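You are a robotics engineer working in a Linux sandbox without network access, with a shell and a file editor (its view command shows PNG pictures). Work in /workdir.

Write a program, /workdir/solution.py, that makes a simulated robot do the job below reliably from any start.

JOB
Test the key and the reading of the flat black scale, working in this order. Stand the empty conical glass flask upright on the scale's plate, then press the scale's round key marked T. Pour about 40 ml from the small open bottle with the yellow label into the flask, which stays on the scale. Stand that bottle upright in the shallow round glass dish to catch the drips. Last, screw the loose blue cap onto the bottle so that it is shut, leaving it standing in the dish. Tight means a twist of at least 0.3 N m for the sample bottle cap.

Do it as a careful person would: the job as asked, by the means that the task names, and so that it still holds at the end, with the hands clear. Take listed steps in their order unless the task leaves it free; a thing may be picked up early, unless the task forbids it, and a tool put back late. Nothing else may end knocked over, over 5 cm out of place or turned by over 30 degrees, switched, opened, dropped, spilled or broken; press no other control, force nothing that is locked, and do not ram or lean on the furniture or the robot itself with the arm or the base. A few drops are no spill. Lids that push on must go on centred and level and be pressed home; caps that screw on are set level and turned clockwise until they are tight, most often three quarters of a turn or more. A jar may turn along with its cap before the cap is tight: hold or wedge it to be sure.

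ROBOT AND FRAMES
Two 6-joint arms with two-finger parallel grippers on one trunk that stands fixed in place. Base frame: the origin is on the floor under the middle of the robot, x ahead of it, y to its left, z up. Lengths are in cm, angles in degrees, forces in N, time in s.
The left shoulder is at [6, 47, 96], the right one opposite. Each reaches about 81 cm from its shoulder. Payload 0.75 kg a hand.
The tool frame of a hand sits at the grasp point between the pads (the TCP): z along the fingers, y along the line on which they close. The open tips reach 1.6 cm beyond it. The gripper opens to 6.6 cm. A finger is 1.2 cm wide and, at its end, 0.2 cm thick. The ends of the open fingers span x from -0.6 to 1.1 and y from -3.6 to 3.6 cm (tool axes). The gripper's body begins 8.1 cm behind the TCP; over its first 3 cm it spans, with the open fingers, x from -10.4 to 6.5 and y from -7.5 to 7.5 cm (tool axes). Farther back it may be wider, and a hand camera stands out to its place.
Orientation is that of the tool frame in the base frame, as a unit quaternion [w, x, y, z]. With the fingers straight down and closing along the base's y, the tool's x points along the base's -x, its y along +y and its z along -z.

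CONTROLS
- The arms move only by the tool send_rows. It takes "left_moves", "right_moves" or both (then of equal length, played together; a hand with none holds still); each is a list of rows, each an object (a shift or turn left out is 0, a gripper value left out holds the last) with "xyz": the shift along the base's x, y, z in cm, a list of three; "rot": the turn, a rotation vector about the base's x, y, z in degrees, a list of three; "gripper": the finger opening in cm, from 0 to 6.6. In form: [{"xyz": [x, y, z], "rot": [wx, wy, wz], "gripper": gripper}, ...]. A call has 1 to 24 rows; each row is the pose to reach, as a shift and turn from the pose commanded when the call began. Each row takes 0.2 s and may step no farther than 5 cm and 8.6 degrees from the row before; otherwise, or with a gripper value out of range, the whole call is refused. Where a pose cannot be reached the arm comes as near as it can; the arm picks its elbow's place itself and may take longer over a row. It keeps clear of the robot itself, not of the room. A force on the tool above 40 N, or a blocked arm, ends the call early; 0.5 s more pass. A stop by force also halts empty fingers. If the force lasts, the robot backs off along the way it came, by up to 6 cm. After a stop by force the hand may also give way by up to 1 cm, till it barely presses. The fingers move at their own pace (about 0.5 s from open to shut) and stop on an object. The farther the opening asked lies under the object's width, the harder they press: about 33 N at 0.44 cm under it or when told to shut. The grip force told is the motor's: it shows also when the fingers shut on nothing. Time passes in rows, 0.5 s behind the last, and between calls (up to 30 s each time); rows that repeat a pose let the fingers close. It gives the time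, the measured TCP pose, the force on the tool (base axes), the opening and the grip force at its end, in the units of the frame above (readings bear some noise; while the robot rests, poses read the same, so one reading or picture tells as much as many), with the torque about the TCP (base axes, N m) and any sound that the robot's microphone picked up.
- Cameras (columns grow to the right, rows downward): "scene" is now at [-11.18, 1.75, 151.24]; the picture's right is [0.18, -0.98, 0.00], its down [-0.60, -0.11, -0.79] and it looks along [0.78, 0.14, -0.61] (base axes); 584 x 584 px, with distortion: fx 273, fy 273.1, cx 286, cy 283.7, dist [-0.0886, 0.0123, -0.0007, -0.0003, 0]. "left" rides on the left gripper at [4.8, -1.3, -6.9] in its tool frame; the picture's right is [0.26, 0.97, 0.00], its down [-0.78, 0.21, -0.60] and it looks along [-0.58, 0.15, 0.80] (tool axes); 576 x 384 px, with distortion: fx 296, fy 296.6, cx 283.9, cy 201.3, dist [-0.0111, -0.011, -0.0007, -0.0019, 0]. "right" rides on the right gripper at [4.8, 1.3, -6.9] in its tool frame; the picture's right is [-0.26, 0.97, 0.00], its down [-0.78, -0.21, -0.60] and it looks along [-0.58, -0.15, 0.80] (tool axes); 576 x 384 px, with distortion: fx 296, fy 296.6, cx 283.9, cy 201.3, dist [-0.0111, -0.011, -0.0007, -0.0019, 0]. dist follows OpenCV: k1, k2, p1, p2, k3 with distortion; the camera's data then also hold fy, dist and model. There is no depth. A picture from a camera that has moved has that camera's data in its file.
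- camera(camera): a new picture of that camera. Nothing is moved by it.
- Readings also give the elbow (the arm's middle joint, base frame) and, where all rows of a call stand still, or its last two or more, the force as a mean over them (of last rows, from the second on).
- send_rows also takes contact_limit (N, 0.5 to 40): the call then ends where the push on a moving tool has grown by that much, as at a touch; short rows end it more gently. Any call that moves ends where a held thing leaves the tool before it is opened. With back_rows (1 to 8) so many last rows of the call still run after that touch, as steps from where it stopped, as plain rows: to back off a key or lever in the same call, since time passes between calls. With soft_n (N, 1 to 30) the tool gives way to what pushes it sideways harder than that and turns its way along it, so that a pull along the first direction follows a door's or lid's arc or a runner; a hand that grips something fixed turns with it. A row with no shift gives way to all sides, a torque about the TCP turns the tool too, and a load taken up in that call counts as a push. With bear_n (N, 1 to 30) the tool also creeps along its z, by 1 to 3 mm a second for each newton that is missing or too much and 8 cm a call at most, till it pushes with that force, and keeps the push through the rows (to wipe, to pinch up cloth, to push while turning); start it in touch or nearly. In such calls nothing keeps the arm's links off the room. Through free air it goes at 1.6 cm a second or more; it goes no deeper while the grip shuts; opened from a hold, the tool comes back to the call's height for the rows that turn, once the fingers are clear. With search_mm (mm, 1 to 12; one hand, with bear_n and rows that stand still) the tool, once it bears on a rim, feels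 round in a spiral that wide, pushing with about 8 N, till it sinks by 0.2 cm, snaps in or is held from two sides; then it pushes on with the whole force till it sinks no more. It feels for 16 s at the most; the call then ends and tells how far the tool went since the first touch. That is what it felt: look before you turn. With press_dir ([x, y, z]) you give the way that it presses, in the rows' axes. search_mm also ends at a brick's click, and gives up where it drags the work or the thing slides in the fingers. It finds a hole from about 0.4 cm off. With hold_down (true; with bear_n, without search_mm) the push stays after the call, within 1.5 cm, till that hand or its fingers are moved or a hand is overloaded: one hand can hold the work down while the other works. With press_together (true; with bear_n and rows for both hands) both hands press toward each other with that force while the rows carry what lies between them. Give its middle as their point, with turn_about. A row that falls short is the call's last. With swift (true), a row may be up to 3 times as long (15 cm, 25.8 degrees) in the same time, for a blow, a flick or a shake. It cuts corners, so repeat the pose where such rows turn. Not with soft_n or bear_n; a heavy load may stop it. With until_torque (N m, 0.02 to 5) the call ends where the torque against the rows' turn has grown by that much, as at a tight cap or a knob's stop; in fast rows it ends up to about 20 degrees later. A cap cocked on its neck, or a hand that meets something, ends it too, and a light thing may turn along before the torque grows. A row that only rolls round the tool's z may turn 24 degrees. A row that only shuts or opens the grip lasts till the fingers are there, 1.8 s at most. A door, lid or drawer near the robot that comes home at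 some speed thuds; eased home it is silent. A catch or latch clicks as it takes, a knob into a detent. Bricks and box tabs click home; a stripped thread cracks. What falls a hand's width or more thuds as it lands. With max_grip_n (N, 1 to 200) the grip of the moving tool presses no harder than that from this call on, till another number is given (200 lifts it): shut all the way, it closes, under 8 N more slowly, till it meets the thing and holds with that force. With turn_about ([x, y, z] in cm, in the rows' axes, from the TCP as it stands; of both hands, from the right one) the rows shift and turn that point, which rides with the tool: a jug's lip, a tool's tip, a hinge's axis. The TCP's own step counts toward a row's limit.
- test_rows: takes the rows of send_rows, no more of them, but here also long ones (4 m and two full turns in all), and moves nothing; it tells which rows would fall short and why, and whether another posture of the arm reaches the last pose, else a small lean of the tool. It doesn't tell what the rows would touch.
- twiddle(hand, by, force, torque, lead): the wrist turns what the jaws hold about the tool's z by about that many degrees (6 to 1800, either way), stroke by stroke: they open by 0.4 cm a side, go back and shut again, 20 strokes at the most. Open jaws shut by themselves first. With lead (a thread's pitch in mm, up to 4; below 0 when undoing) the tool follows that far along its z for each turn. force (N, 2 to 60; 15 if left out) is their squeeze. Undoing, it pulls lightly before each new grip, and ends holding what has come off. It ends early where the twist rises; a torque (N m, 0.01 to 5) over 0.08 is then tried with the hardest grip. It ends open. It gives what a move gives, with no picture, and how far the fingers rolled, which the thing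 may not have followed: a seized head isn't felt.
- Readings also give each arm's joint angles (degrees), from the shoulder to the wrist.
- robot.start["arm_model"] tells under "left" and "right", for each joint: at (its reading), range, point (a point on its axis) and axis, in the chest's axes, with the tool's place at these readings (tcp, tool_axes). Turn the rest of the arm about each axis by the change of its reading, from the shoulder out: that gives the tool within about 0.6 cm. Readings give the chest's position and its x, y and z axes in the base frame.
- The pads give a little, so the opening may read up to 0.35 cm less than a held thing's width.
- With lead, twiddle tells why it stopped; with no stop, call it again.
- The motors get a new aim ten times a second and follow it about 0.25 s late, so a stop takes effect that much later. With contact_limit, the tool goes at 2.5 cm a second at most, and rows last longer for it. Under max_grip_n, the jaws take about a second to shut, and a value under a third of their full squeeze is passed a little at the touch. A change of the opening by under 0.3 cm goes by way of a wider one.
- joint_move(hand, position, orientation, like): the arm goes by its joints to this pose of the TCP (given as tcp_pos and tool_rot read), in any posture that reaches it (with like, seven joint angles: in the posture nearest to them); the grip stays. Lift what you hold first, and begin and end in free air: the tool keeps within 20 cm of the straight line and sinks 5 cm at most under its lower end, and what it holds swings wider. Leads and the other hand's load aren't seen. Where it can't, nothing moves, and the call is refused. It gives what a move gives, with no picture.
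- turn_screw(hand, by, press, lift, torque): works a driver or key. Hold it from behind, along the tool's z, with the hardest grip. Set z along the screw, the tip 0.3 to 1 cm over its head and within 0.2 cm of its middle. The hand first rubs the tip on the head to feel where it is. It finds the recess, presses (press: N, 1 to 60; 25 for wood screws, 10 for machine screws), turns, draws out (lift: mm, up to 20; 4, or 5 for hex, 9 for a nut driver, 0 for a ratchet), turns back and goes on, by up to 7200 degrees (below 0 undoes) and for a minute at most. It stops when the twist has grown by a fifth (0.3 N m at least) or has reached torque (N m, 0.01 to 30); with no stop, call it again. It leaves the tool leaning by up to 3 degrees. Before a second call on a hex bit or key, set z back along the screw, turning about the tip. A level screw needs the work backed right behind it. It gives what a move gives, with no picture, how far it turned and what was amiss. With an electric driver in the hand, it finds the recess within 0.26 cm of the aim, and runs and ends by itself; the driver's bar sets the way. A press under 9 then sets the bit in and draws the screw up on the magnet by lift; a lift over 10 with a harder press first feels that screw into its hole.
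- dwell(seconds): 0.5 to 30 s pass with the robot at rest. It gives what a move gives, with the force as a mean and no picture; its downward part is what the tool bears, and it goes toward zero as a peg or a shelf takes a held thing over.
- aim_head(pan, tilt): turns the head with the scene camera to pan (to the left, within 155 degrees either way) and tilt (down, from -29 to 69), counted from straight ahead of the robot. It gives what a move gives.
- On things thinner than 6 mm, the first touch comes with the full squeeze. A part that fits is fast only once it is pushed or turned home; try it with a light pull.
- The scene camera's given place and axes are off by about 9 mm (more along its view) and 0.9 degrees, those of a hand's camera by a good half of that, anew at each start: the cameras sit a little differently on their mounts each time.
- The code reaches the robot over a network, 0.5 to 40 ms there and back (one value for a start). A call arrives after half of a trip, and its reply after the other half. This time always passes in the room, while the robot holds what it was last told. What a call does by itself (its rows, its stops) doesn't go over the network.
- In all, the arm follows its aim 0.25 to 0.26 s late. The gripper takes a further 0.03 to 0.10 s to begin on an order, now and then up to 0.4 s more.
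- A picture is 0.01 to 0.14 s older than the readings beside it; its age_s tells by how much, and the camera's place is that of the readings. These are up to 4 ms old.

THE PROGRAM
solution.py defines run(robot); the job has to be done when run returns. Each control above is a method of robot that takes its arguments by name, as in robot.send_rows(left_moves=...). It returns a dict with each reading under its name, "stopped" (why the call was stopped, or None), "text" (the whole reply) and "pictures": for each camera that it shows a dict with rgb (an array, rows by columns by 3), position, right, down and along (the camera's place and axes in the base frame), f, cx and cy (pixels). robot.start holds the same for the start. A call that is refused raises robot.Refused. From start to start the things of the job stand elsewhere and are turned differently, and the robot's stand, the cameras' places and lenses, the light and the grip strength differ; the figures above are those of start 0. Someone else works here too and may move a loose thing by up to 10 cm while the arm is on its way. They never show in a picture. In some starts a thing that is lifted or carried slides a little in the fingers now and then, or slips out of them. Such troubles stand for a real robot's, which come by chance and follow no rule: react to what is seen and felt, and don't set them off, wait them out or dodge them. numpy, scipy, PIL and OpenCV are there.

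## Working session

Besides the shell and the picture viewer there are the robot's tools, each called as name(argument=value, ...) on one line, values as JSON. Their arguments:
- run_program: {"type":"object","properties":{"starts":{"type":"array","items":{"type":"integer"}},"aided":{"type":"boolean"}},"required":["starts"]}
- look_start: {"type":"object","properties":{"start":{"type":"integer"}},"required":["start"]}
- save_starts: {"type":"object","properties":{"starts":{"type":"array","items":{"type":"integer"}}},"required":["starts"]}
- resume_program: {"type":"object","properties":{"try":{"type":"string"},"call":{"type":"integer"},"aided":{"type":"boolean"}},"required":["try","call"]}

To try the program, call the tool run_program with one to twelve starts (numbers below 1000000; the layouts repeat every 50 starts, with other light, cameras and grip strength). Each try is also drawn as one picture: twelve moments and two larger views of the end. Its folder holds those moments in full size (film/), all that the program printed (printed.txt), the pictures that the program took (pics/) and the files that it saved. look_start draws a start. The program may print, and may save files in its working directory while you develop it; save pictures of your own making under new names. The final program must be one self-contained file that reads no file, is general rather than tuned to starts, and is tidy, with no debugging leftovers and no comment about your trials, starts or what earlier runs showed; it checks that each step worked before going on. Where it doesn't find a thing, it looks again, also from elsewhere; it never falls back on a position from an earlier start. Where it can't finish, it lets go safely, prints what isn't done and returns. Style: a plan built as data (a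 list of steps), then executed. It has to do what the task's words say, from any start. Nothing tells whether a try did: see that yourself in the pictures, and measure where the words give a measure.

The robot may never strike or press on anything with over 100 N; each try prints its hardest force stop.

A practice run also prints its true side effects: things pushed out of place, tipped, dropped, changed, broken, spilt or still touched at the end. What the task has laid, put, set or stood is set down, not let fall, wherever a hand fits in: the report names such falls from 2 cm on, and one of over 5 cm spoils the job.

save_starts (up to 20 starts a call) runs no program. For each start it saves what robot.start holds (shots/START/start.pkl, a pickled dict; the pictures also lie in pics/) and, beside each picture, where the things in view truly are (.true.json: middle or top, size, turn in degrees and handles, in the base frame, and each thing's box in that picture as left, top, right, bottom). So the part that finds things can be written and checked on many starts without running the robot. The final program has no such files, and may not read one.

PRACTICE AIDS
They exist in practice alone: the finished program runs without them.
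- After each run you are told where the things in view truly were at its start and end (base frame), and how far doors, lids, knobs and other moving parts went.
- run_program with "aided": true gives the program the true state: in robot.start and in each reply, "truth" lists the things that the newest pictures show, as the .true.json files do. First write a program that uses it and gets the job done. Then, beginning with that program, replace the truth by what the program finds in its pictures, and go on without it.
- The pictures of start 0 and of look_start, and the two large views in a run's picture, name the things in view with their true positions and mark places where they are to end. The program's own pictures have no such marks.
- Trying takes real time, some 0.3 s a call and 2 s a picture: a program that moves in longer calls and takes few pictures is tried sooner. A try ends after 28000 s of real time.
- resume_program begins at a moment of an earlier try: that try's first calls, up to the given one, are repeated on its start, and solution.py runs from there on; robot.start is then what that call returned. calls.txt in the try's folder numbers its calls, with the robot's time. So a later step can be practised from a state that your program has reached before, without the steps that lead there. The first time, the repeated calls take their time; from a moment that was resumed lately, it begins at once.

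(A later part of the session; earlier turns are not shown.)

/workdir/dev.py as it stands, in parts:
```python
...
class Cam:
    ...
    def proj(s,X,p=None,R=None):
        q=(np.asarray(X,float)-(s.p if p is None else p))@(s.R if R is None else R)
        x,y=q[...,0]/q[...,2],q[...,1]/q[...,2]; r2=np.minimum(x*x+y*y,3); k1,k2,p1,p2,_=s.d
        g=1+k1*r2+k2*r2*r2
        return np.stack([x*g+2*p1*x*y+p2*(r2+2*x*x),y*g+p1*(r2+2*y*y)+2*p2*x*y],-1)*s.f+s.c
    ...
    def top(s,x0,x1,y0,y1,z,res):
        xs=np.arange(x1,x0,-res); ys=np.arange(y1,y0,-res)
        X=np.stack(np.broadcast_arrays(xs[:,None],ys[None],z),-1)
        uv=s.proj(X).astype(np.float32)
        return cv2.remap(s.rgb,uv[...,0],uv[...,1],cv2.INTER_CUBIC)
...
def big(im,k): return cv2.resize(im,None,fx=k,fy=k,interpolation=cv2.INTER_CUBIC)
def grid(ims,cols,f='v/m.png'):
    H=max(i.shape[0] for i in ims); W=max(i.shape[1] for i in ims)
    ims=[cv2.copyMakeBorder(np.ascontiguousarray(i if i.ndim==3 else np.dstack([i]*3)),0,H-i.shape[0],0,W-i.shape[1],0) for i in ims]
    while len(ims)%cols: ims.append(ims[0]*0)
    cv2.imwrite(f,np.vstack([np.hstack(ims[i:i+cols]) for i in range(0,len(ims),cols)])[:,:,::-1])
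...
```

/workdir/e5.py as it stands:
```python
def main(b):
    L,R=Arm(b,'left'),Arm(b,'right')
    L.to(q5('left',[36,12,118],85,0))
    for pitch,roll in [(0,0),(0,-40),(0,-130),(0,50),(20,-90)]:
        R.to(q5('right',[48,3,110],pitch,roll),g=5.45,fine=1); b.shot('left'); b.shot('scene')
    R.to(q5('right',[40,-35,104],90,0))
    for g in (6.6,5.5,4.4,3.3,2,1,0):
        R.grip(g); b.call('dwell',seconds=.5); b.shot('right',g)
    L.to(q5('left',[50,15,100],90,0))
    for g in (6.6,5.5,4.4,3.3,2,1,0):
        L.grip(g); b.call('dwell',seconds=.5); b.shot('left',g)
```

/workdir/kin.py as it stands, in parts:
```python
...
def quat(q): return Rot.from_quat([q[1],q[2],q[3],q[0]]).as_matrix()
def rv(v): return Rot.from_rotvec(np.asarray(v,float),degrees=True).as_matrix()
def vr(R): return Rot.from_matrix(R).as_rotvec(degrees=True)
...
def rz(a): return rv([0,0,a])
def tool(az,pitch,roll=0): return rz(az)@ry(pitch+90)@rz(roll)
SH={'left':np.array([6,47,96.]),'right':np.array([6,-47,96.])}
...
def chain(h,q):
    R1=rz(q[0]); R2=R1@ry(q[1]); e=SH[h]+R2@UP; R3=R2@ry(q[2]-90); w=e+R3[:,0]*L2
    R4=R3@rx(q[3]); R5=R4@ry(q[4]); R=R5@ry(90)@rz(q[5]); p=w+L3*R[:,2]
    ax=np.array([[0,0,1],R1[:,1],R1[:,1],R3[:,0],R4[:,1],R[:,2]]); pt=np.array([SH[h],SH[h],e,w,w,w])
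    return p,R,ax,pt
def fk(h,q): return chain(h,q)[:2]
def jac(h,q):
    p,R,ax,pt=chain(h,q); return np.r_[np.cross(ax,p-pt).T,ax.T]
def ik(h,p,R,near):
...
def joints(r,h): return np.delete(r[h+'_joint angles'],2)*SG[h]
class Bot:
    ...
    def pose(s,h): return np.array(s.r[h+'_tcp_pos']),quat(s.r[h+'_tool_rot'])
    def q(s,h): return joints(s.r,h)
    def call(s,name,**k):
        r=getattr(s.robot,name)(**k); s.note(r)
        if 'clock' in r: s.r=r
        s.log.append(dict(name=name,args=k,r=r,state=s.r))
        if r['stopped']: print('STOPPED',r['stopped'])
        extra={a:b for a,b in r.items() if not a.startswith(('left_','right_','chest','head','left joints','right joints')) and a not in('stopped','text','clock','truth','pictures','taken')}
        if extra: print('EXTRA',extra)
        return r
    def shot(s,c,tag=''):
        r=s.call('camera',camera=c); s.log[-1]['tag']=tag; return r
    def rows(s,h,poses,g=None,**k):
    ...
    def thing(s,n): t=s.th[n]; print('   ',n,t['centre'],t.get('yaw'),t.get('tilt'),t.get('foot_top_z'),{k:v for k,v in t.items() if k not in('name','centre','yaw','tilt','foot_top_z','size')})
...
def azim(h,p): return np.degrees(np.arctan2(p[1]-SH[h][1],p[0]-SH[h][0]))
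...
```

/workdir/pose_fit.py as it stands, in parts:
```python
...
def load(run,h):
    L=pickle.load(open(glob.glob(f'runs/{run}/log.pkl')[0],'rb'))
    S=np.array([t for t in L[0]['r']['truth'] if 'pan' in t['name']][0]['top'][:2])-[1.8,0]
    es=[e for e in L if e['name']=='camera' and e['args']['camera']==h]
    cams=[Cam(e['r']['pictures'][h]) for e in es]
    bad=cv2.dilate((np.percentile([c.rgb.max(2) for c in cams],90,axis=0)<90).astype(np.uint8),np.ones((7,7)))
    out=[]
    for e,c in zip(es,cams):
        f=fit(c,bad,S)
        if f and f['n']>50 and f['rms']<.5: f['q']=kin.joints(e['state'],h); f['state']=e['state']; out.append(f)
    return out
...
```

View /workdir/v/m.png

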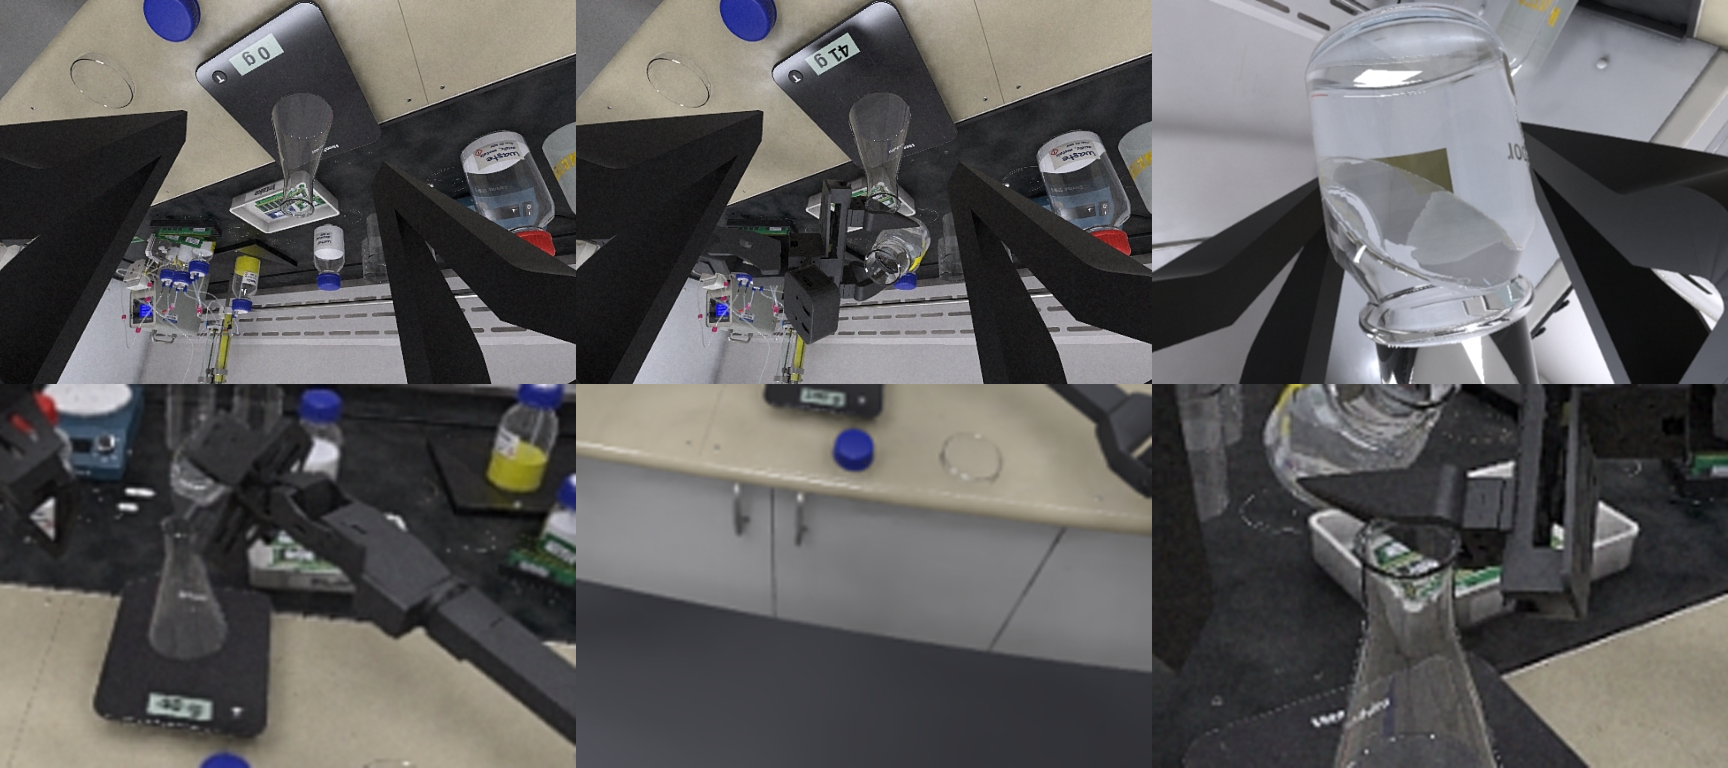

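```bash
cd /workdir; sed -i 's/\[36,12,118\],85/[33,11,116],82/; s/\[48,3,110\]/[48,3,106]/' e5.py; cat kin.py kin2.py e5.py > solution.py
cat > g1.py <<'E'
from dev import *
L=pickle.load(open(sorted(glob.glob('runs/*/log.pkl'))[-1],'rb'))
E=[e for e in L if e['name']=='camera' and e['args']['camera']=='left']
ims=[]
for e in E[1:5]:
    c=Cam(e['r']['pictures']['left']); s=e['state']; p,R=np.array(s['right_tcp_pos']),quat(s['right_tool_rot']); v=(c.p-p)@R; print(v)
    k=1 if abs(v[0])>abs(v[1]) else 0
    a=np.arange(-12,12,.04); z=np.arange(-14,4,.04); X=p+a[:,None,None]*R[:,k]+z[None,:,None]*R[:,2]
    uv=c.proj(X).astype(np.float32); im=cv2.remap(c.rgb,uv[...,0],uv[...,1],cv2.INTER_CUBIC); im=(255*(im/255)**.55).astype(np.uint8)
    for i in range(0,600,50): cv2.putText(im,'xy'[k]+str(i//25-12),(0,i+4),0,.4,(255,0,0)); im[i,::4,0]=255
    for i in range(0,450,50): cv2.putText(im,str(i//25-14),(i,595),0,.4,(255,0,0)); im[::4,i,0]=255
    ims.append(im)
grid(ims,4)
E
```

```text
(no output)
```

run_program(starts=[37], aided=true)

```text
start 37: the program ran to its end; ended at 81 s after 68 calls; force stops 0; side effects: none; picture: runs/010_start37/film.png
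truly, at the start (base frame, cm): conical flask middle [62.3, 24.2, 97.2], turned -123.0 degrees; bench scale pan top [65.8, 5.0, 91.8], turned -90.0 degrees; sample bottle middle [67.9, -17.8, 94.7], turned -14.0 degrees; glass dish middle [52.1, -19.6, 90.7], turned -24.0 degrees; hood light switch middle [65.9, 50.0, 130.0], turned to 14.0 degrees (shut -14.0, open 14.0); fan switch middle [65.9, 50.0, 137.0], turned to 14.0 degrees (shut -14.0, open 14.0)
truly, at the end (base frame, cm): conical flask middle [62.3, 24.2, 97.2], turned -123.0 degrees; bench scale pan top [65.8, 5.0, 91.8], turned -90.0 degrees; sample bottle middle [67.9, -17.8, 94.7], turned -14.0 degrees; glass dish middle [52.1, -19.6, 90.7], turned -24.0 degrees; sample bottle cap middle [47.5, 0.0, 91.2], turned -90.0 degrees; bench scale middle [64.0, 5.0, 90.9], turned -90.0 degrees; waste bottle middle [86.5, 26.5, 98.6], turned -90.0 degrees; waste bottle cap middle [86.5, 26.5, 106.4], turned -90.0 degrees; intake tray middle [84.5, -10.0, 91.6], turned -86.0 degrees; memory module middle [84.6, -10.2, 90.5], turned -87.0 degrees; laptop memory module middle [87.8, -5.5, 90.5], turned -86.0 degrees; wash bottle middle [87.6, 37.5, 100.5], turned -30.0 degrees; memory module middle [82.9, -37.8, 91.9], turned -116.0 degrees
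truly, parts that move: hood light switch turns from -14 (shut) to 14 (open) degrees: 14 at the start, 14 to 14 on the way, 14 at the end; fan switch turns from -14 (shut) to 14 (open) degrees: 14 at the start, 14 to 14 on the way, 14 at the end; bench scale tare button slides from 0 (shut) to 2 (open) mm: -0 at the start, -0 to -0 on the way, -0 at the end
```

```bash
cd /workdir; python3 g1.py
```

```text
[-27.05   6.16  -3.71]
[ -6.72 -26.56  -3.47]
[ 6.75 26.52 -3.87]
[-22.33 -13.89  -8.72]
```

View /workdir/v/m.png

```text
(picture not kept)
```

```bash
cd /workdir
cat > lag.py <<'E'
from kin import *
import glob,sys
for f in sys.argv[1:]:
    L=pickle.load(open(f'runs/{f}/log.pkl','rb'))
    cmd={h:(SH[h]+[24,0,20],tool(0,90)) for h in SH}; last={h:np.array([0,-19.2,90.8,0,108.9,0]) for h in SH}; D={h:[] for h in SH}
    for e in L:
        if e['name']!='send_rows': continue
        h='left' if 'left_moves' in e['args'] else 'right'; row=e['args'][h+'_moves'][-1]
        cmd[h]=(cmd[h][0]+row['xyz'],rv(row['rot'])@cmd[h][1]); q=joints(e['r'],h); qc=ik(h,*cmd[h],q)
        if qc is not None:
            p,R,ax,pt=chain(h,q); r=lambda x:(x-SH[h])@rz(q[0])[:,0]
            D[h].append(np.r_[q-last[h],q-qc,r(pt[2]),r(pt[3]),r(p)])
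        last[h]=q
    for h in SH:
        A=np.array(D[h]); print(f,h)
        for j in (0,1,2,4):
            for s in(1,-1):
                m=A[:,j]*s>1; o=np.argsort(A[m,13])
                if j in(1,2): print('  j',j,s,' '.join(f'{w:.0f}/{t:.0f}:{l:.2f}' for w,t,l in A[m][o][:,[13,14,6+j]]))
                else: print('  j',j,s,A[m,6+j].mean().round(2),A[m,6+j].std().round(2))
E
python3 lag.py 007_start0 007_start4
```

```text
007_start0 left
  j 0 1 nan nan
  j 0 -1 -0.03 0.13
  j 1 1 30/38:0.01 30/45:-0.03 50/65:-0.06
  j 1 -1 24/39:1.29 30/45:1.94 38/45:1.94 43/58:2.39
  j 2 1 24/39:-0.17 30/38:-0.30 43/58:-0.03 50/65:0.47
  j 2 -1 30/45:1.08 30/45:0.74 38/45:0.77 50/65:2.06 50/65:1.71
  j 4 1 -0.38 0.23
  j 4 -1 0.45 0.21
007_start0 right
  j 0 1 -0.14 0.0
  j 0 -1 0.21 0.0
  j 1 1 35/50:0.08 46/53:0.28 50/60:0.21
  j 1 -1 28/43:1.58 35/50:2.48 37/44:1.81 46/53:2.06 50/60:2.39
  j 2 1 28/43:-0.40 37/44:-0.26 50/60:-0.20 50/60:0.04
  j 2 -1 35/50:1.12 35/50:0.79 46/53:1.05 46/53:0.89 50/60:1.49
  j 4 1 -0.45 0.42
  j 4 -1 0.21 0.35
007_start4 left
  j 0 1 nan nan
  j 0 -1 -0.12 0.06
  j 1 1 28/36:-0.18 28/43:-0.34 50/65:-0.09
  j 1 -1 22/37:1.26 28/43:1.70 38/45:1.81 43/58:2.25
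  j 2 1 22/37:-0.26 28/36:-0.05 43/58:0.48 50/65:-0.38
  j 2 -1 28/43:1.47 28/43:0.99 38/45:1.05 50/65:2.08 50/65:1.48
  j 4 1 -0.6 0.15
  j 4 -1 0.33 0.3
007_start4 right
  j 0 1 -0.12 0.0
  j 0 -1 0.26 0.0
  j 1 1 35/50:-0.28 39/46:-0.22 43/53:0.03
  j 1 -1 28/43:1.56 35/50:2.20 38/44:2.11 39/46:1.57 43/54:2.48
  j 2 1 28/43:-0.09 38/44:-0.19 43/54:0.15 43/53:0.02
  j 2 -1 35/50:1.34 35/50:1.28 39/46:1.56 39/46:0.75 43/54:0.82
  j 4 1 -0.38 0.34
  j 4 -1 0.2 0.36/workdir/lag.py:20: RuntimeWarning: Mean of empty slice.
  else: print('  j',j,s,A[m,6+j].mean().round(2),A[m,6+j].std().round(2))
numpy/_core/_methods.py:144: RuntimeWarning: invalid value encountered in scalar divide
  ret = ret.dtype.type(ret / rcount)
numpy/_core/_methods.py:222: RuntimeWarning: Degrees of freedom <= 0 for slice
  ret = _var(a, axis=axis, dtype=dtype, out=out, ddof=ddof,
numpy/_core/_methods.py:180: RuntimeWarning: invalid value encountered in divide
  arrmean = um.true_divide(arrmean, div, out=arrmean,
numpy/_core/_methods.py:214: RuntimeWarning: invalid value encountered in scalar divide
  ret = ret.dtype.type(ret / rcount)
```

```bash
cd /workdir; cat > kin2.py <<'E'
def band(h,q):
    d=np.linalg.norm((fk(h,q)[0]-SH[h])[:2])
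    return np.array([[-.12,-.1,-.1,0,-.4,-.15],[.15,.042*d,.023*d,0,.25,.15]])
def q5(h,p,pitch,roll=0,off=(0,0,0)):
    p=np.array(p,float); az=azim(h,p)
    for _ in range(6): t=p-tool(az,pitch,roll)@off; az=azim(h,t)
    w=t-L3*tool(az,pitch)[:,2]-SH[h]; d=np.linalg.norm(w); c=(d*d-L1*L1-L2*L2)/(2*L1*L2)
    assert c<1,('reach',p,pitch)
    b=np.arccos(c); q2=np.degrees(np.arccos(w[2]/d)-np.arctan2(L2*np.sin(b),L1+L2*c))-A1; q3=np.degrees(b)+A1
    return np.array([az,q2,q3,0,pitch-(q2+q3-90),roll])
class Arm:
    def __init__(s,b,h,lag=None):
        s.b,s.h=b,h; s.trim=np.zeros((2,6)); s.goal=s.q()
        if lag is not None: b.cmd[h]=fk(h,s.goal-lag)
        s.aim=s.goal-lag if lag is not None else ik(h,*b.cmd[h],s.goal)
    def q(s):
        q=s.b.q(s.h); return q+np.degrees(np.linalg.pinv(jac(s.h,q)[:3],.03)@(s.b.pose(s.h)[0]-fk(s.h,q)[0]))
    def play(s,Q,g=None,sync=True,**k):
        b,h=s.b,s.h; q0=s.q(); prev=q0 if sync else s.goal; lag=prev-s.aim; way=np.zeros(6); A=[s.aim]
        for q in Q:
            e=band(h,q)+s.trim; d=q-prev; m=abs(d)>.06; way=np.where(m,np.sign(d),way); prev=np.where(m,q,prev)
            lag=np.where(way>0,e[0],np.where(way<0,e[1],lag)); a=q-lag; a[2]=max(a[2],12)
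            (p0,R0),(p1,R1)=fk(h,A[-1]),fk(h,a); n=int(max(np.linalg.norm(p1-p0)/4.5,np.linalg.norm(vr(R1@R0.T))/8))+1
            A+=list(np.linspace(A[-1],a,n+1)[1:])
        r=b.rows(h,[fk(h,a) for a in A[1:]],g,**k); s.goal=Q[-1]; s.aim=A[-1]; q=s.q()
        if r['stopped']: s.aim=s.goal=q
        elif sync:
            seen=q-s.aim-band(h,q)
            for i,w in enumerate((1,-1)):
                m=(way==w)&(((q-q0)*w>.1)|((seen[i]-s.trim[i])*w<0)); m[[3,5]]=False
                s.trim[i]=np.where(m,np.clip(s.trim[i]+[.7,.9,.7,0,.4,0]*(seen[i]-s.trim[i]),-.8,.8),s.trim[i])
        return r
    def to(s,q,g=None,speed=1,fine=0,sync=True,**k):
        q0=s.q() if sync else s.goal; (p0,R0),(p1,R1)=fk(s.h,q0),fk(s.h,q)
        n=int(max(np.linalg.norm(p1-p0)/2,np.linalg.norm(vr(R1@R0.T))/4,abs(q-q0)[:3].max()/4)/speed+1.7)
        r=s.play([q0+(q-q0)*(.5-.5*np.cos(np.pi*i/n)) for i in range(1,n+1)],g,sync,**k)
        E=[s.b.pose(s.h)[0]-p1]
        for _ in range(fine):
            if np.linalg.norm(E[-1])>.12 and not r['stopped']: r=s.play([q]); E.append(s.b.pose(s.h)[0]-p1)
        if fine: print('  fine',np.linalg.norm(E,axis=1))
        return r
    def grip(s,g,**k): return s.b.grip(s.h,g,**k)
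    def show(s,tag=''):
        b,h=s.b,s.h; r=b.r; print(tag,'t',r['clock'],'n',len(b.log),'p',b.pose(h)[0],'err',b.pose(h)[0]-fk(h,s.goal)[0],'F',r[h+'_wrist_force'],'M',r[h+'_torque'],'op',r[h+'_opening'],r[h+'_gripper_force'])
F_,B_,D_,C_,K_='conical flask','sample bottle','glass dish','sample bottle cap','bench scale tare button'
def xy(p,z): return np.array([p[0],p[1],z])
def out(h,p): return rz(azim(h,p))[:,0]
E
cat > e6.py <<'E'
def main(b):
    L,R=Arm(b,'left'),Arm(b,'right'); P=b.T('bench scale pan'); h='left'
    for _ in range(2):
        f=b.T(F_); L.to(q5(h,xy(f,108)-7*out(h,f),65)); b.call('dwell',seconds=2); b.shot(h,'flask high')
    f=b.T(F_); L.to(q5(h,xy(f,103)-6*out(h,f),35),fine=1); b.shot(h,'flask pre')
    L.to(q5(h,xy(f,102.3),35),speed=.5,fine=3); b.shot(h,'flask at')
    L.grip(0); b.shot(h,'flask held'); L.show('grip'); b.thing(F_)
    L.to(q5(h,xy(f,106),35),speed=.5); L.show('lift'); b.shot(h,'flask held'); b.thing(F_)
    L.to(q5(h,xy(P,106),35),fine=3); L.show('over'); b.shot(h,'flask held'); b.shot('scene'); b.thing(F_)
    for z in np.arange(105.2,103.5,-.4):
        L.to(q5(h,xy(P,z),35),sync=False)
    L.show('down'); L.grip(6.6); L.to(q5(h,xy(P,106)-7*out(h,P),35),speed=.5); b.shot(h,'placed'); b.thing(F_)
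    L.to(q5(h,xy(P,116)-17*out(h,P)+[-5,0,0],65)); b.shot(h,'watch'); b.shot('scene')
    h='right'; K=P+[-10.4,-5.5,.3]; tip=(.25,0,1.6)
    R.to(q5(h,xy(K,112)-8*out(h,K),70)); b.shot(h,'key high')
    R.to(q5(h,K+[0,0,3],60,0,tip),g=0,fine=3); b.shot(h,'key')
    for z in (.6,.3,0,-.3,-.6,-.9,-1.2):
        if 'heard' in R.to(q5(h,K+[0,0,z],60,0,tip),sync=False): break
    R.to(q5(h,K+[0,0,3],60,0,tip),sync=False)
    for i in range(3): b.shot('left',b.r['clock']); b.call('dwell',seconds=.5)
    R.to(q5(h,xy(K,112)-8*out(h,K),70),g=6.6)
    for _ in range(2):
        f=b.T(B_); R.to(q5(h,xy(f,104)-6*out(h,f),70)); b.call('dwell',seconds=2); b.shot(h,'bottle high')
    f=b.T(B_); R.to(q5(h,xy(f,97)-7*out(h,f),27),fine=1); b.shot(h,'bottle pre')
    R.to(q5(h,xy(f,93.3),27),speed=.5,fine=3); b.shot(h,'bottle at'); b.thing(B_)
    R.grip(0); R.show('grip'); b.shot(h,'bottle held'); b.thing(B_)
    R.to(q5(h,xy(f,98),27),speed=.5); R.show('lift'); b.shot(h,'bottle held'); b.thing(B_)
    F=b.T(F_); p,Rm=b.pose(h); cen=(b.T(B_)-p)@Rm; ax=np.array([0,0,1.])@Rm; print(cen,ax)
    corr=np.zeros(3)
    def pour_q(tilt,lip,phi=8):
        th=np.arcsin(-ax[2]); ph=np.radians(phi)
        roll=-np.degrees(np.arccos((np.cos(np.radians(tilt))-np.sin(th)*np.sin(ph))/np.cos(th)/np.cos(ph)))
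        T=tool(0,phi,roll); dn=-T[2]; dn=dn-ax*(dn@ax); dn/=np.linalg.norm(dn)
        q=q5(h,lip,phi,roll,cen+4.68*ax+1.8*dn); a=fk(h,q)[1]@ax; a[2]=0; a/=np.linalg.norm(a)
        return q5(h,lip-.5*a+corr,phi,roll,cen+4.68*ax+1.8*dn)
    R.to(q5(h,xy(p,114),27))
    R.to(pour_q(52,xy(F,117),12),speed=.6); b.thing(B_); b.shot('left'); b.shot('right'); b.shot('scene')
    p,Rm=b.pose(h); corr=p+Rm@cen-b.T(B_); print('corr',corr); R.show()
    for t in range(60,86,2):
        R.to(pour_q(t,xy(F,108.3+max(0,70-t)*.2)),fine=1,speed=.5); b.shot('left',f'{t} a'); b.call('dwell',seconds=1); b.shot('left',f'{t} b');b.call('dwell',seconds=2); b.shot('left',f'{t} c'); R.show(t); b.thing(B_)
        if t in(70,80): b.shot('scene'); b.shot('right')
    R.to(pour_q(66,xy(F,110)));R.to(pour_q(52,xy(F,117),12)); b.shot('left','back')
    D=b.T(D_); R.to(q5(h,xy(D,114),27)); b.shot('right'); b.shot('scene'); b.thing(B_)
    for z in (98,96.5):
        R.to(q5(h,xy(b.T(D_),z),27),fine=1); b.call('dwell',seconds=2); b.shot('right','over dish'); b.shot('scene'); b.thing(B_); b.thing(D_)
    D=b.T(D_)+b.pose(h)[0]-b.T(B_)
    R.to(q5(h,xy(D,95.5),27),fine=3); b.shot('right')
    for z in np.arange(94.6,92.9,-.4):
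        R.to(q5(h,xy(D,z),27),sync=False); R.show('down'); b.thing(B_)
    b.shot('right'); R.grip(6.6); R.to(q5(h,xy(D,97)-7*out(h,D),27),speed=.5); b.shot(h); b.thing(B_); b.thing(D_)
    R.to(q5(h,xy(D,108)-5*out(h,D),90)); b.shot(h); b.shot('scene'); R.show()
    print(' '*1500)
E
cat kin.py kin2.py e6.py > solution.py
```

```text
(no output)
```

run_program(starts=[0,4], aided=true)

```text
start 0: the program ran to its end; ended at 190 s after 196 calls; force stops 7, the hardest at 40 N; side effects: spilled 8 ml or g; something was spilt; picture: runs/011_start0/film.png
truly, at the start (base frame, cm): conical flask middle [46.0, 25.6, 97.2], turned 119.0 degrees; bench scale pan top [55.8, 5.0, 91.8], turned -90.0 degrees; sample bottle middle [49.7, -22.8, 94.7], turned 91.0 degrees; glass dish middle [38.6, -15.2, 90.7], turned -75.0 degrees; hood light switch middle [55.9, 50.0, 130.0], turned to 14.0 degrees (shut -14.0, open 14.0); fan switch middle [55.9, 50.0, 137.0], turned to 14.0 degrees (shut -14.0, open 14.0)
truly, at the end (base frame, cm): conical flask middle [55.9, 5.0, 99.0], turned 107.0 degrees; bench scale pan top [55.8, 5.0, 91.8], turned -90.0 degrees; bench scale tare button middle [45.4, -0.5, 91.9], slid to -0.0 (shut 0.0, open 0.2); sample bottle middle [38.9, -15.9, 95.1], turned 129.0 degrees; glass dish middle [38.7, -15.3, 90.7], turned -75.0 degrees; sample bottle cap middle [37.5, 0.0, 91.2], turned -90.0 degrees; bench scale middle [54.0, 5.0, 90.9], turned -90.0 degrees; memory module middle [71.2, -9.5, 90.5], turned -85.0 degrees; hood light switch middle [55.9, 50.0, 130.0], turned to 14.0 degrees (shut -14.0, open 14.0); waste bottle cap middle [76.5, 26.5, 106.4], turned -90.0 degrees; intake tray middle [74.5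, -10.0, 91.6], turned -86.0 degrees; memory module middle [74.6, -10.2, 90.5], turned -87.0 degrees; memory module middle [72.9, -37.8, 91.9], turned -116.0 degrees; fan switch middle [55.9, 50.0, 137.0], turned to 14.0 degrees (shut -14.0, open 14.0); memory module middle [73.5, -39.0, 91.9], turned -116.0 degrees; memory module middle [73.8, -40.9, 93.3], turned -116.0 degrees
truly, parts that move: hood light switch turns from -14 (shut) to 14 (open) degrees: 14 at the start, 14 to 14 on the way, 14 at the end; fan switch turns from -14 (shut) to 14 (open) degrees: 14 at the start, 14 to 14 on the way, 14 at the end; bench scale tare button slides from 0 (shut) to 2 (open) mm: -0 at the start, -0 to 1.6 on the way, -0 at the end; stirrer speed dial turns from 0 (shut) to 270 (open) degrees: 0 at the start, 0 to 0 on the way, 0 at the end
 so far': '7, the hardest at 40 N'}
down t 184.0 n 188 p [ 39.17 -16.77  94.64] err [ 0.25 -0.58  1.24] F [2.2, 3.0, 7.8] M [-0.27, 0.34, -0.02] op 5.4 29.4
    sample bottle [38.8, -15.7, 95.6] 120.0 5 [90.7, 100.6] {}
EXTRA {'stops so far': '7, the hardest at 40 N'}
down t 184.8 n 189 p [ 39.16 -16.76  94.23] err [ 0.24 -0.57  1.23] F [1.9, 3.2, 7.6] M [-0.26, 0.4, -0.04] op 5.4 29.7
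    sample bottle [38.8, -15.7, 95.2] 120.0 5 [90.3, 100.2] {}
EXTRA {'stops so far': '7, the hardest at 40 N'}
EXTRA {'stops so far': '7, the hardest at 40 N'}
    sample bottle [38.9, -15.9, 95.1] 129.0 0 [90.4, 99.7] {}
    glass dish [38.7, -15.3, 90.7] -75.0 0 [90.0, 91.5] {}
EXTRA {'right hand out of reach, approached as far as the arm can': "row 4 (row 4: the arm can't take that pose from this posture; short by 0.4 cm and 1.0 degrees)", 'stops so far': '7, the hardest at 40 N'}
 t 189.6 n 196 p [ 35.26 -21.04  99.61] err [-0.01 -1.43 -8.39] F [-10.5, -6.7, -2.7] M [0.0, -0.31, -0.21] op 6.59 0.1

start 4: the program ran to its end; ended at 184 s after 197 calls; force stops 0; side effects: spilled 8 ml or g; something was spilt; picture: runs/011_start4/film.png
truly, at the start (base frame, cm): conical flask middle [45.4, 29.2, 97.2], turned 124.0 degrees; bench scale pan top [50.8, 0.0, 91.8], turned -90.0 degrees; bench scale tare button middle [40.4, -5.5, 91.9], slid to -0.0 (shut 0.0, open 0.2); sample bottle middle [49.9, -22.6, 94.7], turned 54.0 degrees; glass dish middle [36.7, -20.3, 90.7], turned 16.0 degrees; hood light switch middle [50.9, 45.0, 130.0], turned to 14.0 degrees (shut -14.0, open 14.0); fan switch middle [50.9, 45.0, 137.0], turned to 14.0 degrees (shut -14.0, open 14.0); memory module middle [68.8, -45.9, 93.3], turned -116.0 degrees
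truly, at the end (base frame, cm): conical flask middle [50.7, -0.2, 99.0], turned 102.0 degrees; bench scale pan top [50.8, 0.0, 91.8], turned -90.0 degrees; bench scale tare button middle [40.4, -5.5, 91.9], slid to -0.0 (shut 0.0, open 0.2); sample bottle middle [37.0, -20.2, 95.1], turned 72.0 degrees; glass dish middle [36.7, -20.3, 90.7], turned 17.0 degrees; sample bottle cap middle [32.5, -5.0, 91.2], turned -90.0 degrees; bench scale middle [49.0, 0.0, 90.9], turned -90.0 degrees; memory module middle [66.2, -14.5, 90.5], turned -85.0 degrees; hood light switch middle [50.9, 45.0, 130.0], turned to 14.0 degrees (shut -14.0, open 14.0); waste bottle cap middle [71.5, 21.5, 106.4], turned -90.0 degrees; intake tray middle [69.5, -15.0, 91.6], turned -86.0 degrees; memory module middle [69.6, -15.2, 90.5], turned -87.0 degrees; fan switch middle [50.9, 45.0, 137.0], turned to 14.0 degrees (shut -14.0, open 14.0); memory module middle [67.9, -42.8, 91.9], turned -116.0 degrees; waste bottle middle [71.5, 21.5, 98.6], turned -90.0 degrees; memory module middle [68.5, -44.0, 91.9], turned -116.0 degrees
truly, parts that move: bench scale tare button slides from 0 (shut) to 2 (open) mm: -0 at the start, -0 to 2 on the way, -0 at the end; hood light switch turns from -14 (shut) to 14 (open) degrees: 14 at the start, 14 to 14 on the way, 14 at the end; fan switch turns from -14 (shut) to 14 (open) degrees: 14 at the start, 14 to 14 on the way, 14 at the end; stirrer switch turns from -14 (shut) to 14 (open) degrees: -14 at the start, -14 to -14 on the way, -14 at the end; stirrer speed dial turns from 0 (shut) to 270 (open) degrees: 0 at the start, 0 to 0 on the way, 0 at the end
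3, 95.8] 73.0 0 [91.1, 100.5] {}
down t 173.7 n 187 p [ 36.79 -21.59  94.22] err [ 0.11 -0.09  0.02] F [-0.8, 1.8, 8.1] M [-0.23, 0.36, -0.09] op 5.5 21.8
    sample bottle [36.8, -20.4, 95.3] 73.0 0 [90.6, 100.0] {}
down t 174.4 n 188 p [ 36.87 -21.54  93.94] err [ 0.19 -0.04  0.14] F [0.1, 2.0, 9.9] M [-0.25, 0.31, -0.05] op 5.5 22.3
    sample bottle [36.8, -20.3, 95.1] 73.0 0 [90.4, 99.8] {}
down t 175.1 n 189 p [ 36.98 -21.44  93.91] err [0.3  0.06 0.51] F [0.2, 0.3, 12.9] M [-0.34, 0.34, 0.08] op 5.5 21.3
    sample bottle [36.9, -20.2, 95.1] 73.0 0 [90.4, 99.7] {}
down t 175.9 n 190 p [ 37.02 -21.42  93.89] err [0.34 0.08 0.89] F [-0.4, -2.8, 13.8] M [-0.1, -0.04, 0.12] op 5.46 21.9
    sample bottle [37.0, -20.2, 95.1] 72.0 0 [90.4, 99.7] {}
    sample bottle [37.0, -20.2, 95.1] 72.0 0 [90.4, 99.7] {}
    glass dish [36.7, -20.3, 90.7] 17.0 0 [90.0, 91.5] {}
 t 184.3 n 197 p [ 32.78 -24.7  107.9 ] err [-0.05 -0.   -0.1 ] F [-10.2, -9.9, -8.4] M [0.26, -0.23, 0.03] op 6.59 0.0
```

```bash
cd /workdir; grep -v "^EXTRA {'stops so far': '., the hardest at 40 N'}" runs/011_start0/printed.txt | sed 's/ M \[[^]]*\]//' | cut -c1-125 | grep -n -B3 -A1 STOPPED | head -24; echo; sed 's/ M \[[^]]*\]//' runs/011_start4/printed.txt | cut -c1-125| head -32; python3 - <<'E'
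from dev import *
ims=[]
for run,P in(('011_start0',(55.8,5)),('011_start4',(50.8,0))):
    L=pickle.load(open(f'runs/{run}/log.pkl','rb'))
    E=[e for e in L if e['name']=='camera' and e['args']['camera']=='left'][9:]
    for e in E[:3]+E[10:]+E[-1:]*3:
        im=Cam(e['r']['pictures']['left']).top(P[0]-14,P[0]-6,P[1]-5.5,P[1]+5.5,91.9,.09); cv2.putText(im,str(e['tag']),(2,12),0,.45,(255,0,0)); ims.append(im)
grid(ims,10,'v/d.png')
a=cv2.imread('v/d.png')[:,:,::-1]
ims=[big(e['r']['pictures']['left']['rgb'][130:280,230:380],2.4)[::-1,::-1] for e in E if e['tag'] in('72 a','76 a','80 a')]
grid([a,np.hstack(ims)],1)
E
```

```text
19-lift t 71.4 n 66 p [ 49.62 -22.78  97.59] err [-0.08  0.02 -0.41] F [-1.1, -2.1, -13.9] op 5.52 33.1
20-    sample bottle [49.8, -21.6, 99.0] 102.0 1 [94.3, 103.7] {}
21-[-1.59  0.95  0.  ] [-0.89  0.   -0.46]
22:STOPPED stopped in row 6 (right hand): the force on the tool passed its limit at 40 N (the readings are from after the stop);
23-EXTRA {'stops so far': '1, the hardest at 40 N', 'stopped in row 6 (right hand)': 'the force on the tool passed its limit at 
24-    sample bottle [60.9, 3.3, 115.7] 121.0 52 [110.0, 121.5] {}
25-corr [-0.03 -0.27 -0.52]
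26- t 81.2 n 73 p [ 62.05   1.62 114.99] err [0. 0. 0.] F [-2.1, -0.5, -0.8] op 5.52 32.7
27:STOPPED stopped in row 4 (right hand): the force on the tool passed its limit at 40 N (the readings are from after the stop);
28-EXTRA {'stops so far': '2, the hardest at 40 N', 'stopped in row 4 (right hand)': 'the force on the tool passed its limit at 
29-  fine [6.83]
30-60 t 86.7 n 79 p [ 61.86   1.47 115.91] err [0.03 0.05 0.05] F [-2.2, -0.3, -0.6] op 5.52 33.2
31-    sample bottle [60.7, 3.2, 116.6] 120.0 53 [110.9, 122.4] {}
32:STOPPED stopped in row 4 (right hand): the force on the tool passed its limit at 40 N (the readings are from after the stop);
33-EXTRA {'stops so far': '3, the hardest at 40 N', 'stopped in row 4 (right hand)': 'the force on the tool passed its limit at 
34-  fine [7.57]
35-62 t 92.1 n 85 p [ 61.86   1.43 116.44] err [ 0.03  0.03 -0.01] F [-14.7, -12.0, -6.6] op 5.5 33.1
36-    sample bottle [60.7, 3.2, 117.2] 118.0 55 [111.4, 122.9] {}
37:STOPPED stopped in row 5 (right hand): the force on the tool passed its limit at 40 N (the readings are from after the stop);
38-EXTRA {'stops so far': '4, the hardest at 40 N', 'stopped in row 5 (right hand)': 'the force on the tool passed its limit at 
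39-  fine [7.36]
40-64 t 97.7 n 91 p [ 61.93   1.41 116.25] err [0.01 0.01 0.16] F [-18.1, -14.8, -9.5] op 5.5 32.9
41-    sample bottle [60.7, 3.2, 116.9] 117.0 56 [111.2, 122.6] {}
42:STOPPED stopped in row 4 (right hand): the force on the tool passed its limit at 40 N (the readings are from after the stop);

  fine [0.31 0.16]
  fine [0.17 0.14 0.11]
grip t 16.9 n 15 p [ 45.36  29.28 102.38] err [-0.04  0.08  0.08] F [11.6, -7.0, 0.6] op 3.35 22.3
    conical flask [45.2, 28.9, 97.4] 124.0 3 [89.9, 104.9] {}
lift t 18.4 n 16 p [ 45.39  29.37 105.63] err [-0.01  0.17 -0.37] F [0.5, -1.7, -12.7] op 3.35 21.9
    conical flask [45.2, 29.1, 100.7] 124.0 3 [93.1, 108.2] {}
  fine [0.5  0.16 0.05]
over t 23.8 n 20 p [ 50.82   0.05 106.  ] err [ 0.02  0.05 -0.  ] F [18.9, -18.3, 2.2] op 3.35 21.8
    conical flask [50.5, -0.4, 101.0] 103.0 3 [93.5, 108.5] {}
down t 27.8 n 27 p [ 50.96  -0.04 104.1 ] err [ 0.16 -0.04  0.5 ] F [6.9, -6.8, 10.2] op 3.31 21.4
    conical flask [50.6, -0.2, 99.0] 102.0 0 [91.8, 106.3] {}
  fine [0.1]
EXTRA {'heard': 'click'}
  fine [0.31 0.26]
  fine [0.39 0.29 0.17 0.29]
    sample bottle [50.2, -21.8, 94.7] 62.0 0 [90.0, 99.3] {}
grip t 67.8 n 63 p [ 49.92 -22.74  93.59] err [ 0.02 -0.14  0.29] F [10.8, 4.6, -0.4] op 5.5 22.0
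    sample bottle [50.0, -21.5, 94.7] 62.0 0 [90.0, 99.4] {}
lift t 69.5 n 65 p [ 49.59 -22.73  97.41] err [-0.31 -0.13 -0.59] F [2.8, -0.7, -13.1] op 5.5 21.9
    sample bottle [49.8, -21.6, 98.6] 62.0 1 [93.8, 103.3] {}
[-1.39  0.89  0.1 ] [-0.89  0.   -0.46]
    sample bottle [55.5, -2.1, 115.9] 83.0 52 [110.1, 121.8] {}
corr [ 0.04 -0.29 -0.69]
 t 78.1 n 72 p [ 56.53  -3.71 115.21] err [ 0.1  -0.05 -0.23] F [-17.1, -12.7, -5.5] op 5.5 21.6
  fine [0.65 0.22]
60 t 84.9 n 79 p [ 56.66  -3.97 108.95] err [-0.02 -0.09  0.02] F [8.0, 5.3, -5.0] op 5.5 22.0
    sample bottle [55.4, -2.2, 109.6] 81.0 60 [104.0, 115.1] {}
  fine [0.58 0.46]
62 t 90.6 n 86 p [ 56.77  -3.64 109.49] err [0.07 0.27 0.72] F [2.2, 3.0, -7.5] op 5.5 22.0
    sample bottle [55.4, -1.9, 110.1] 80.0 63 [104.7, 115.5] {}
  fine [0.17 0.27]
64 t 96.3 n 93 p [ 56.51  -3.8  108.09] err [-0.2   0.12 -0.51] F [-1.0, -1.7, 3.7] op 5.5 21.6
```

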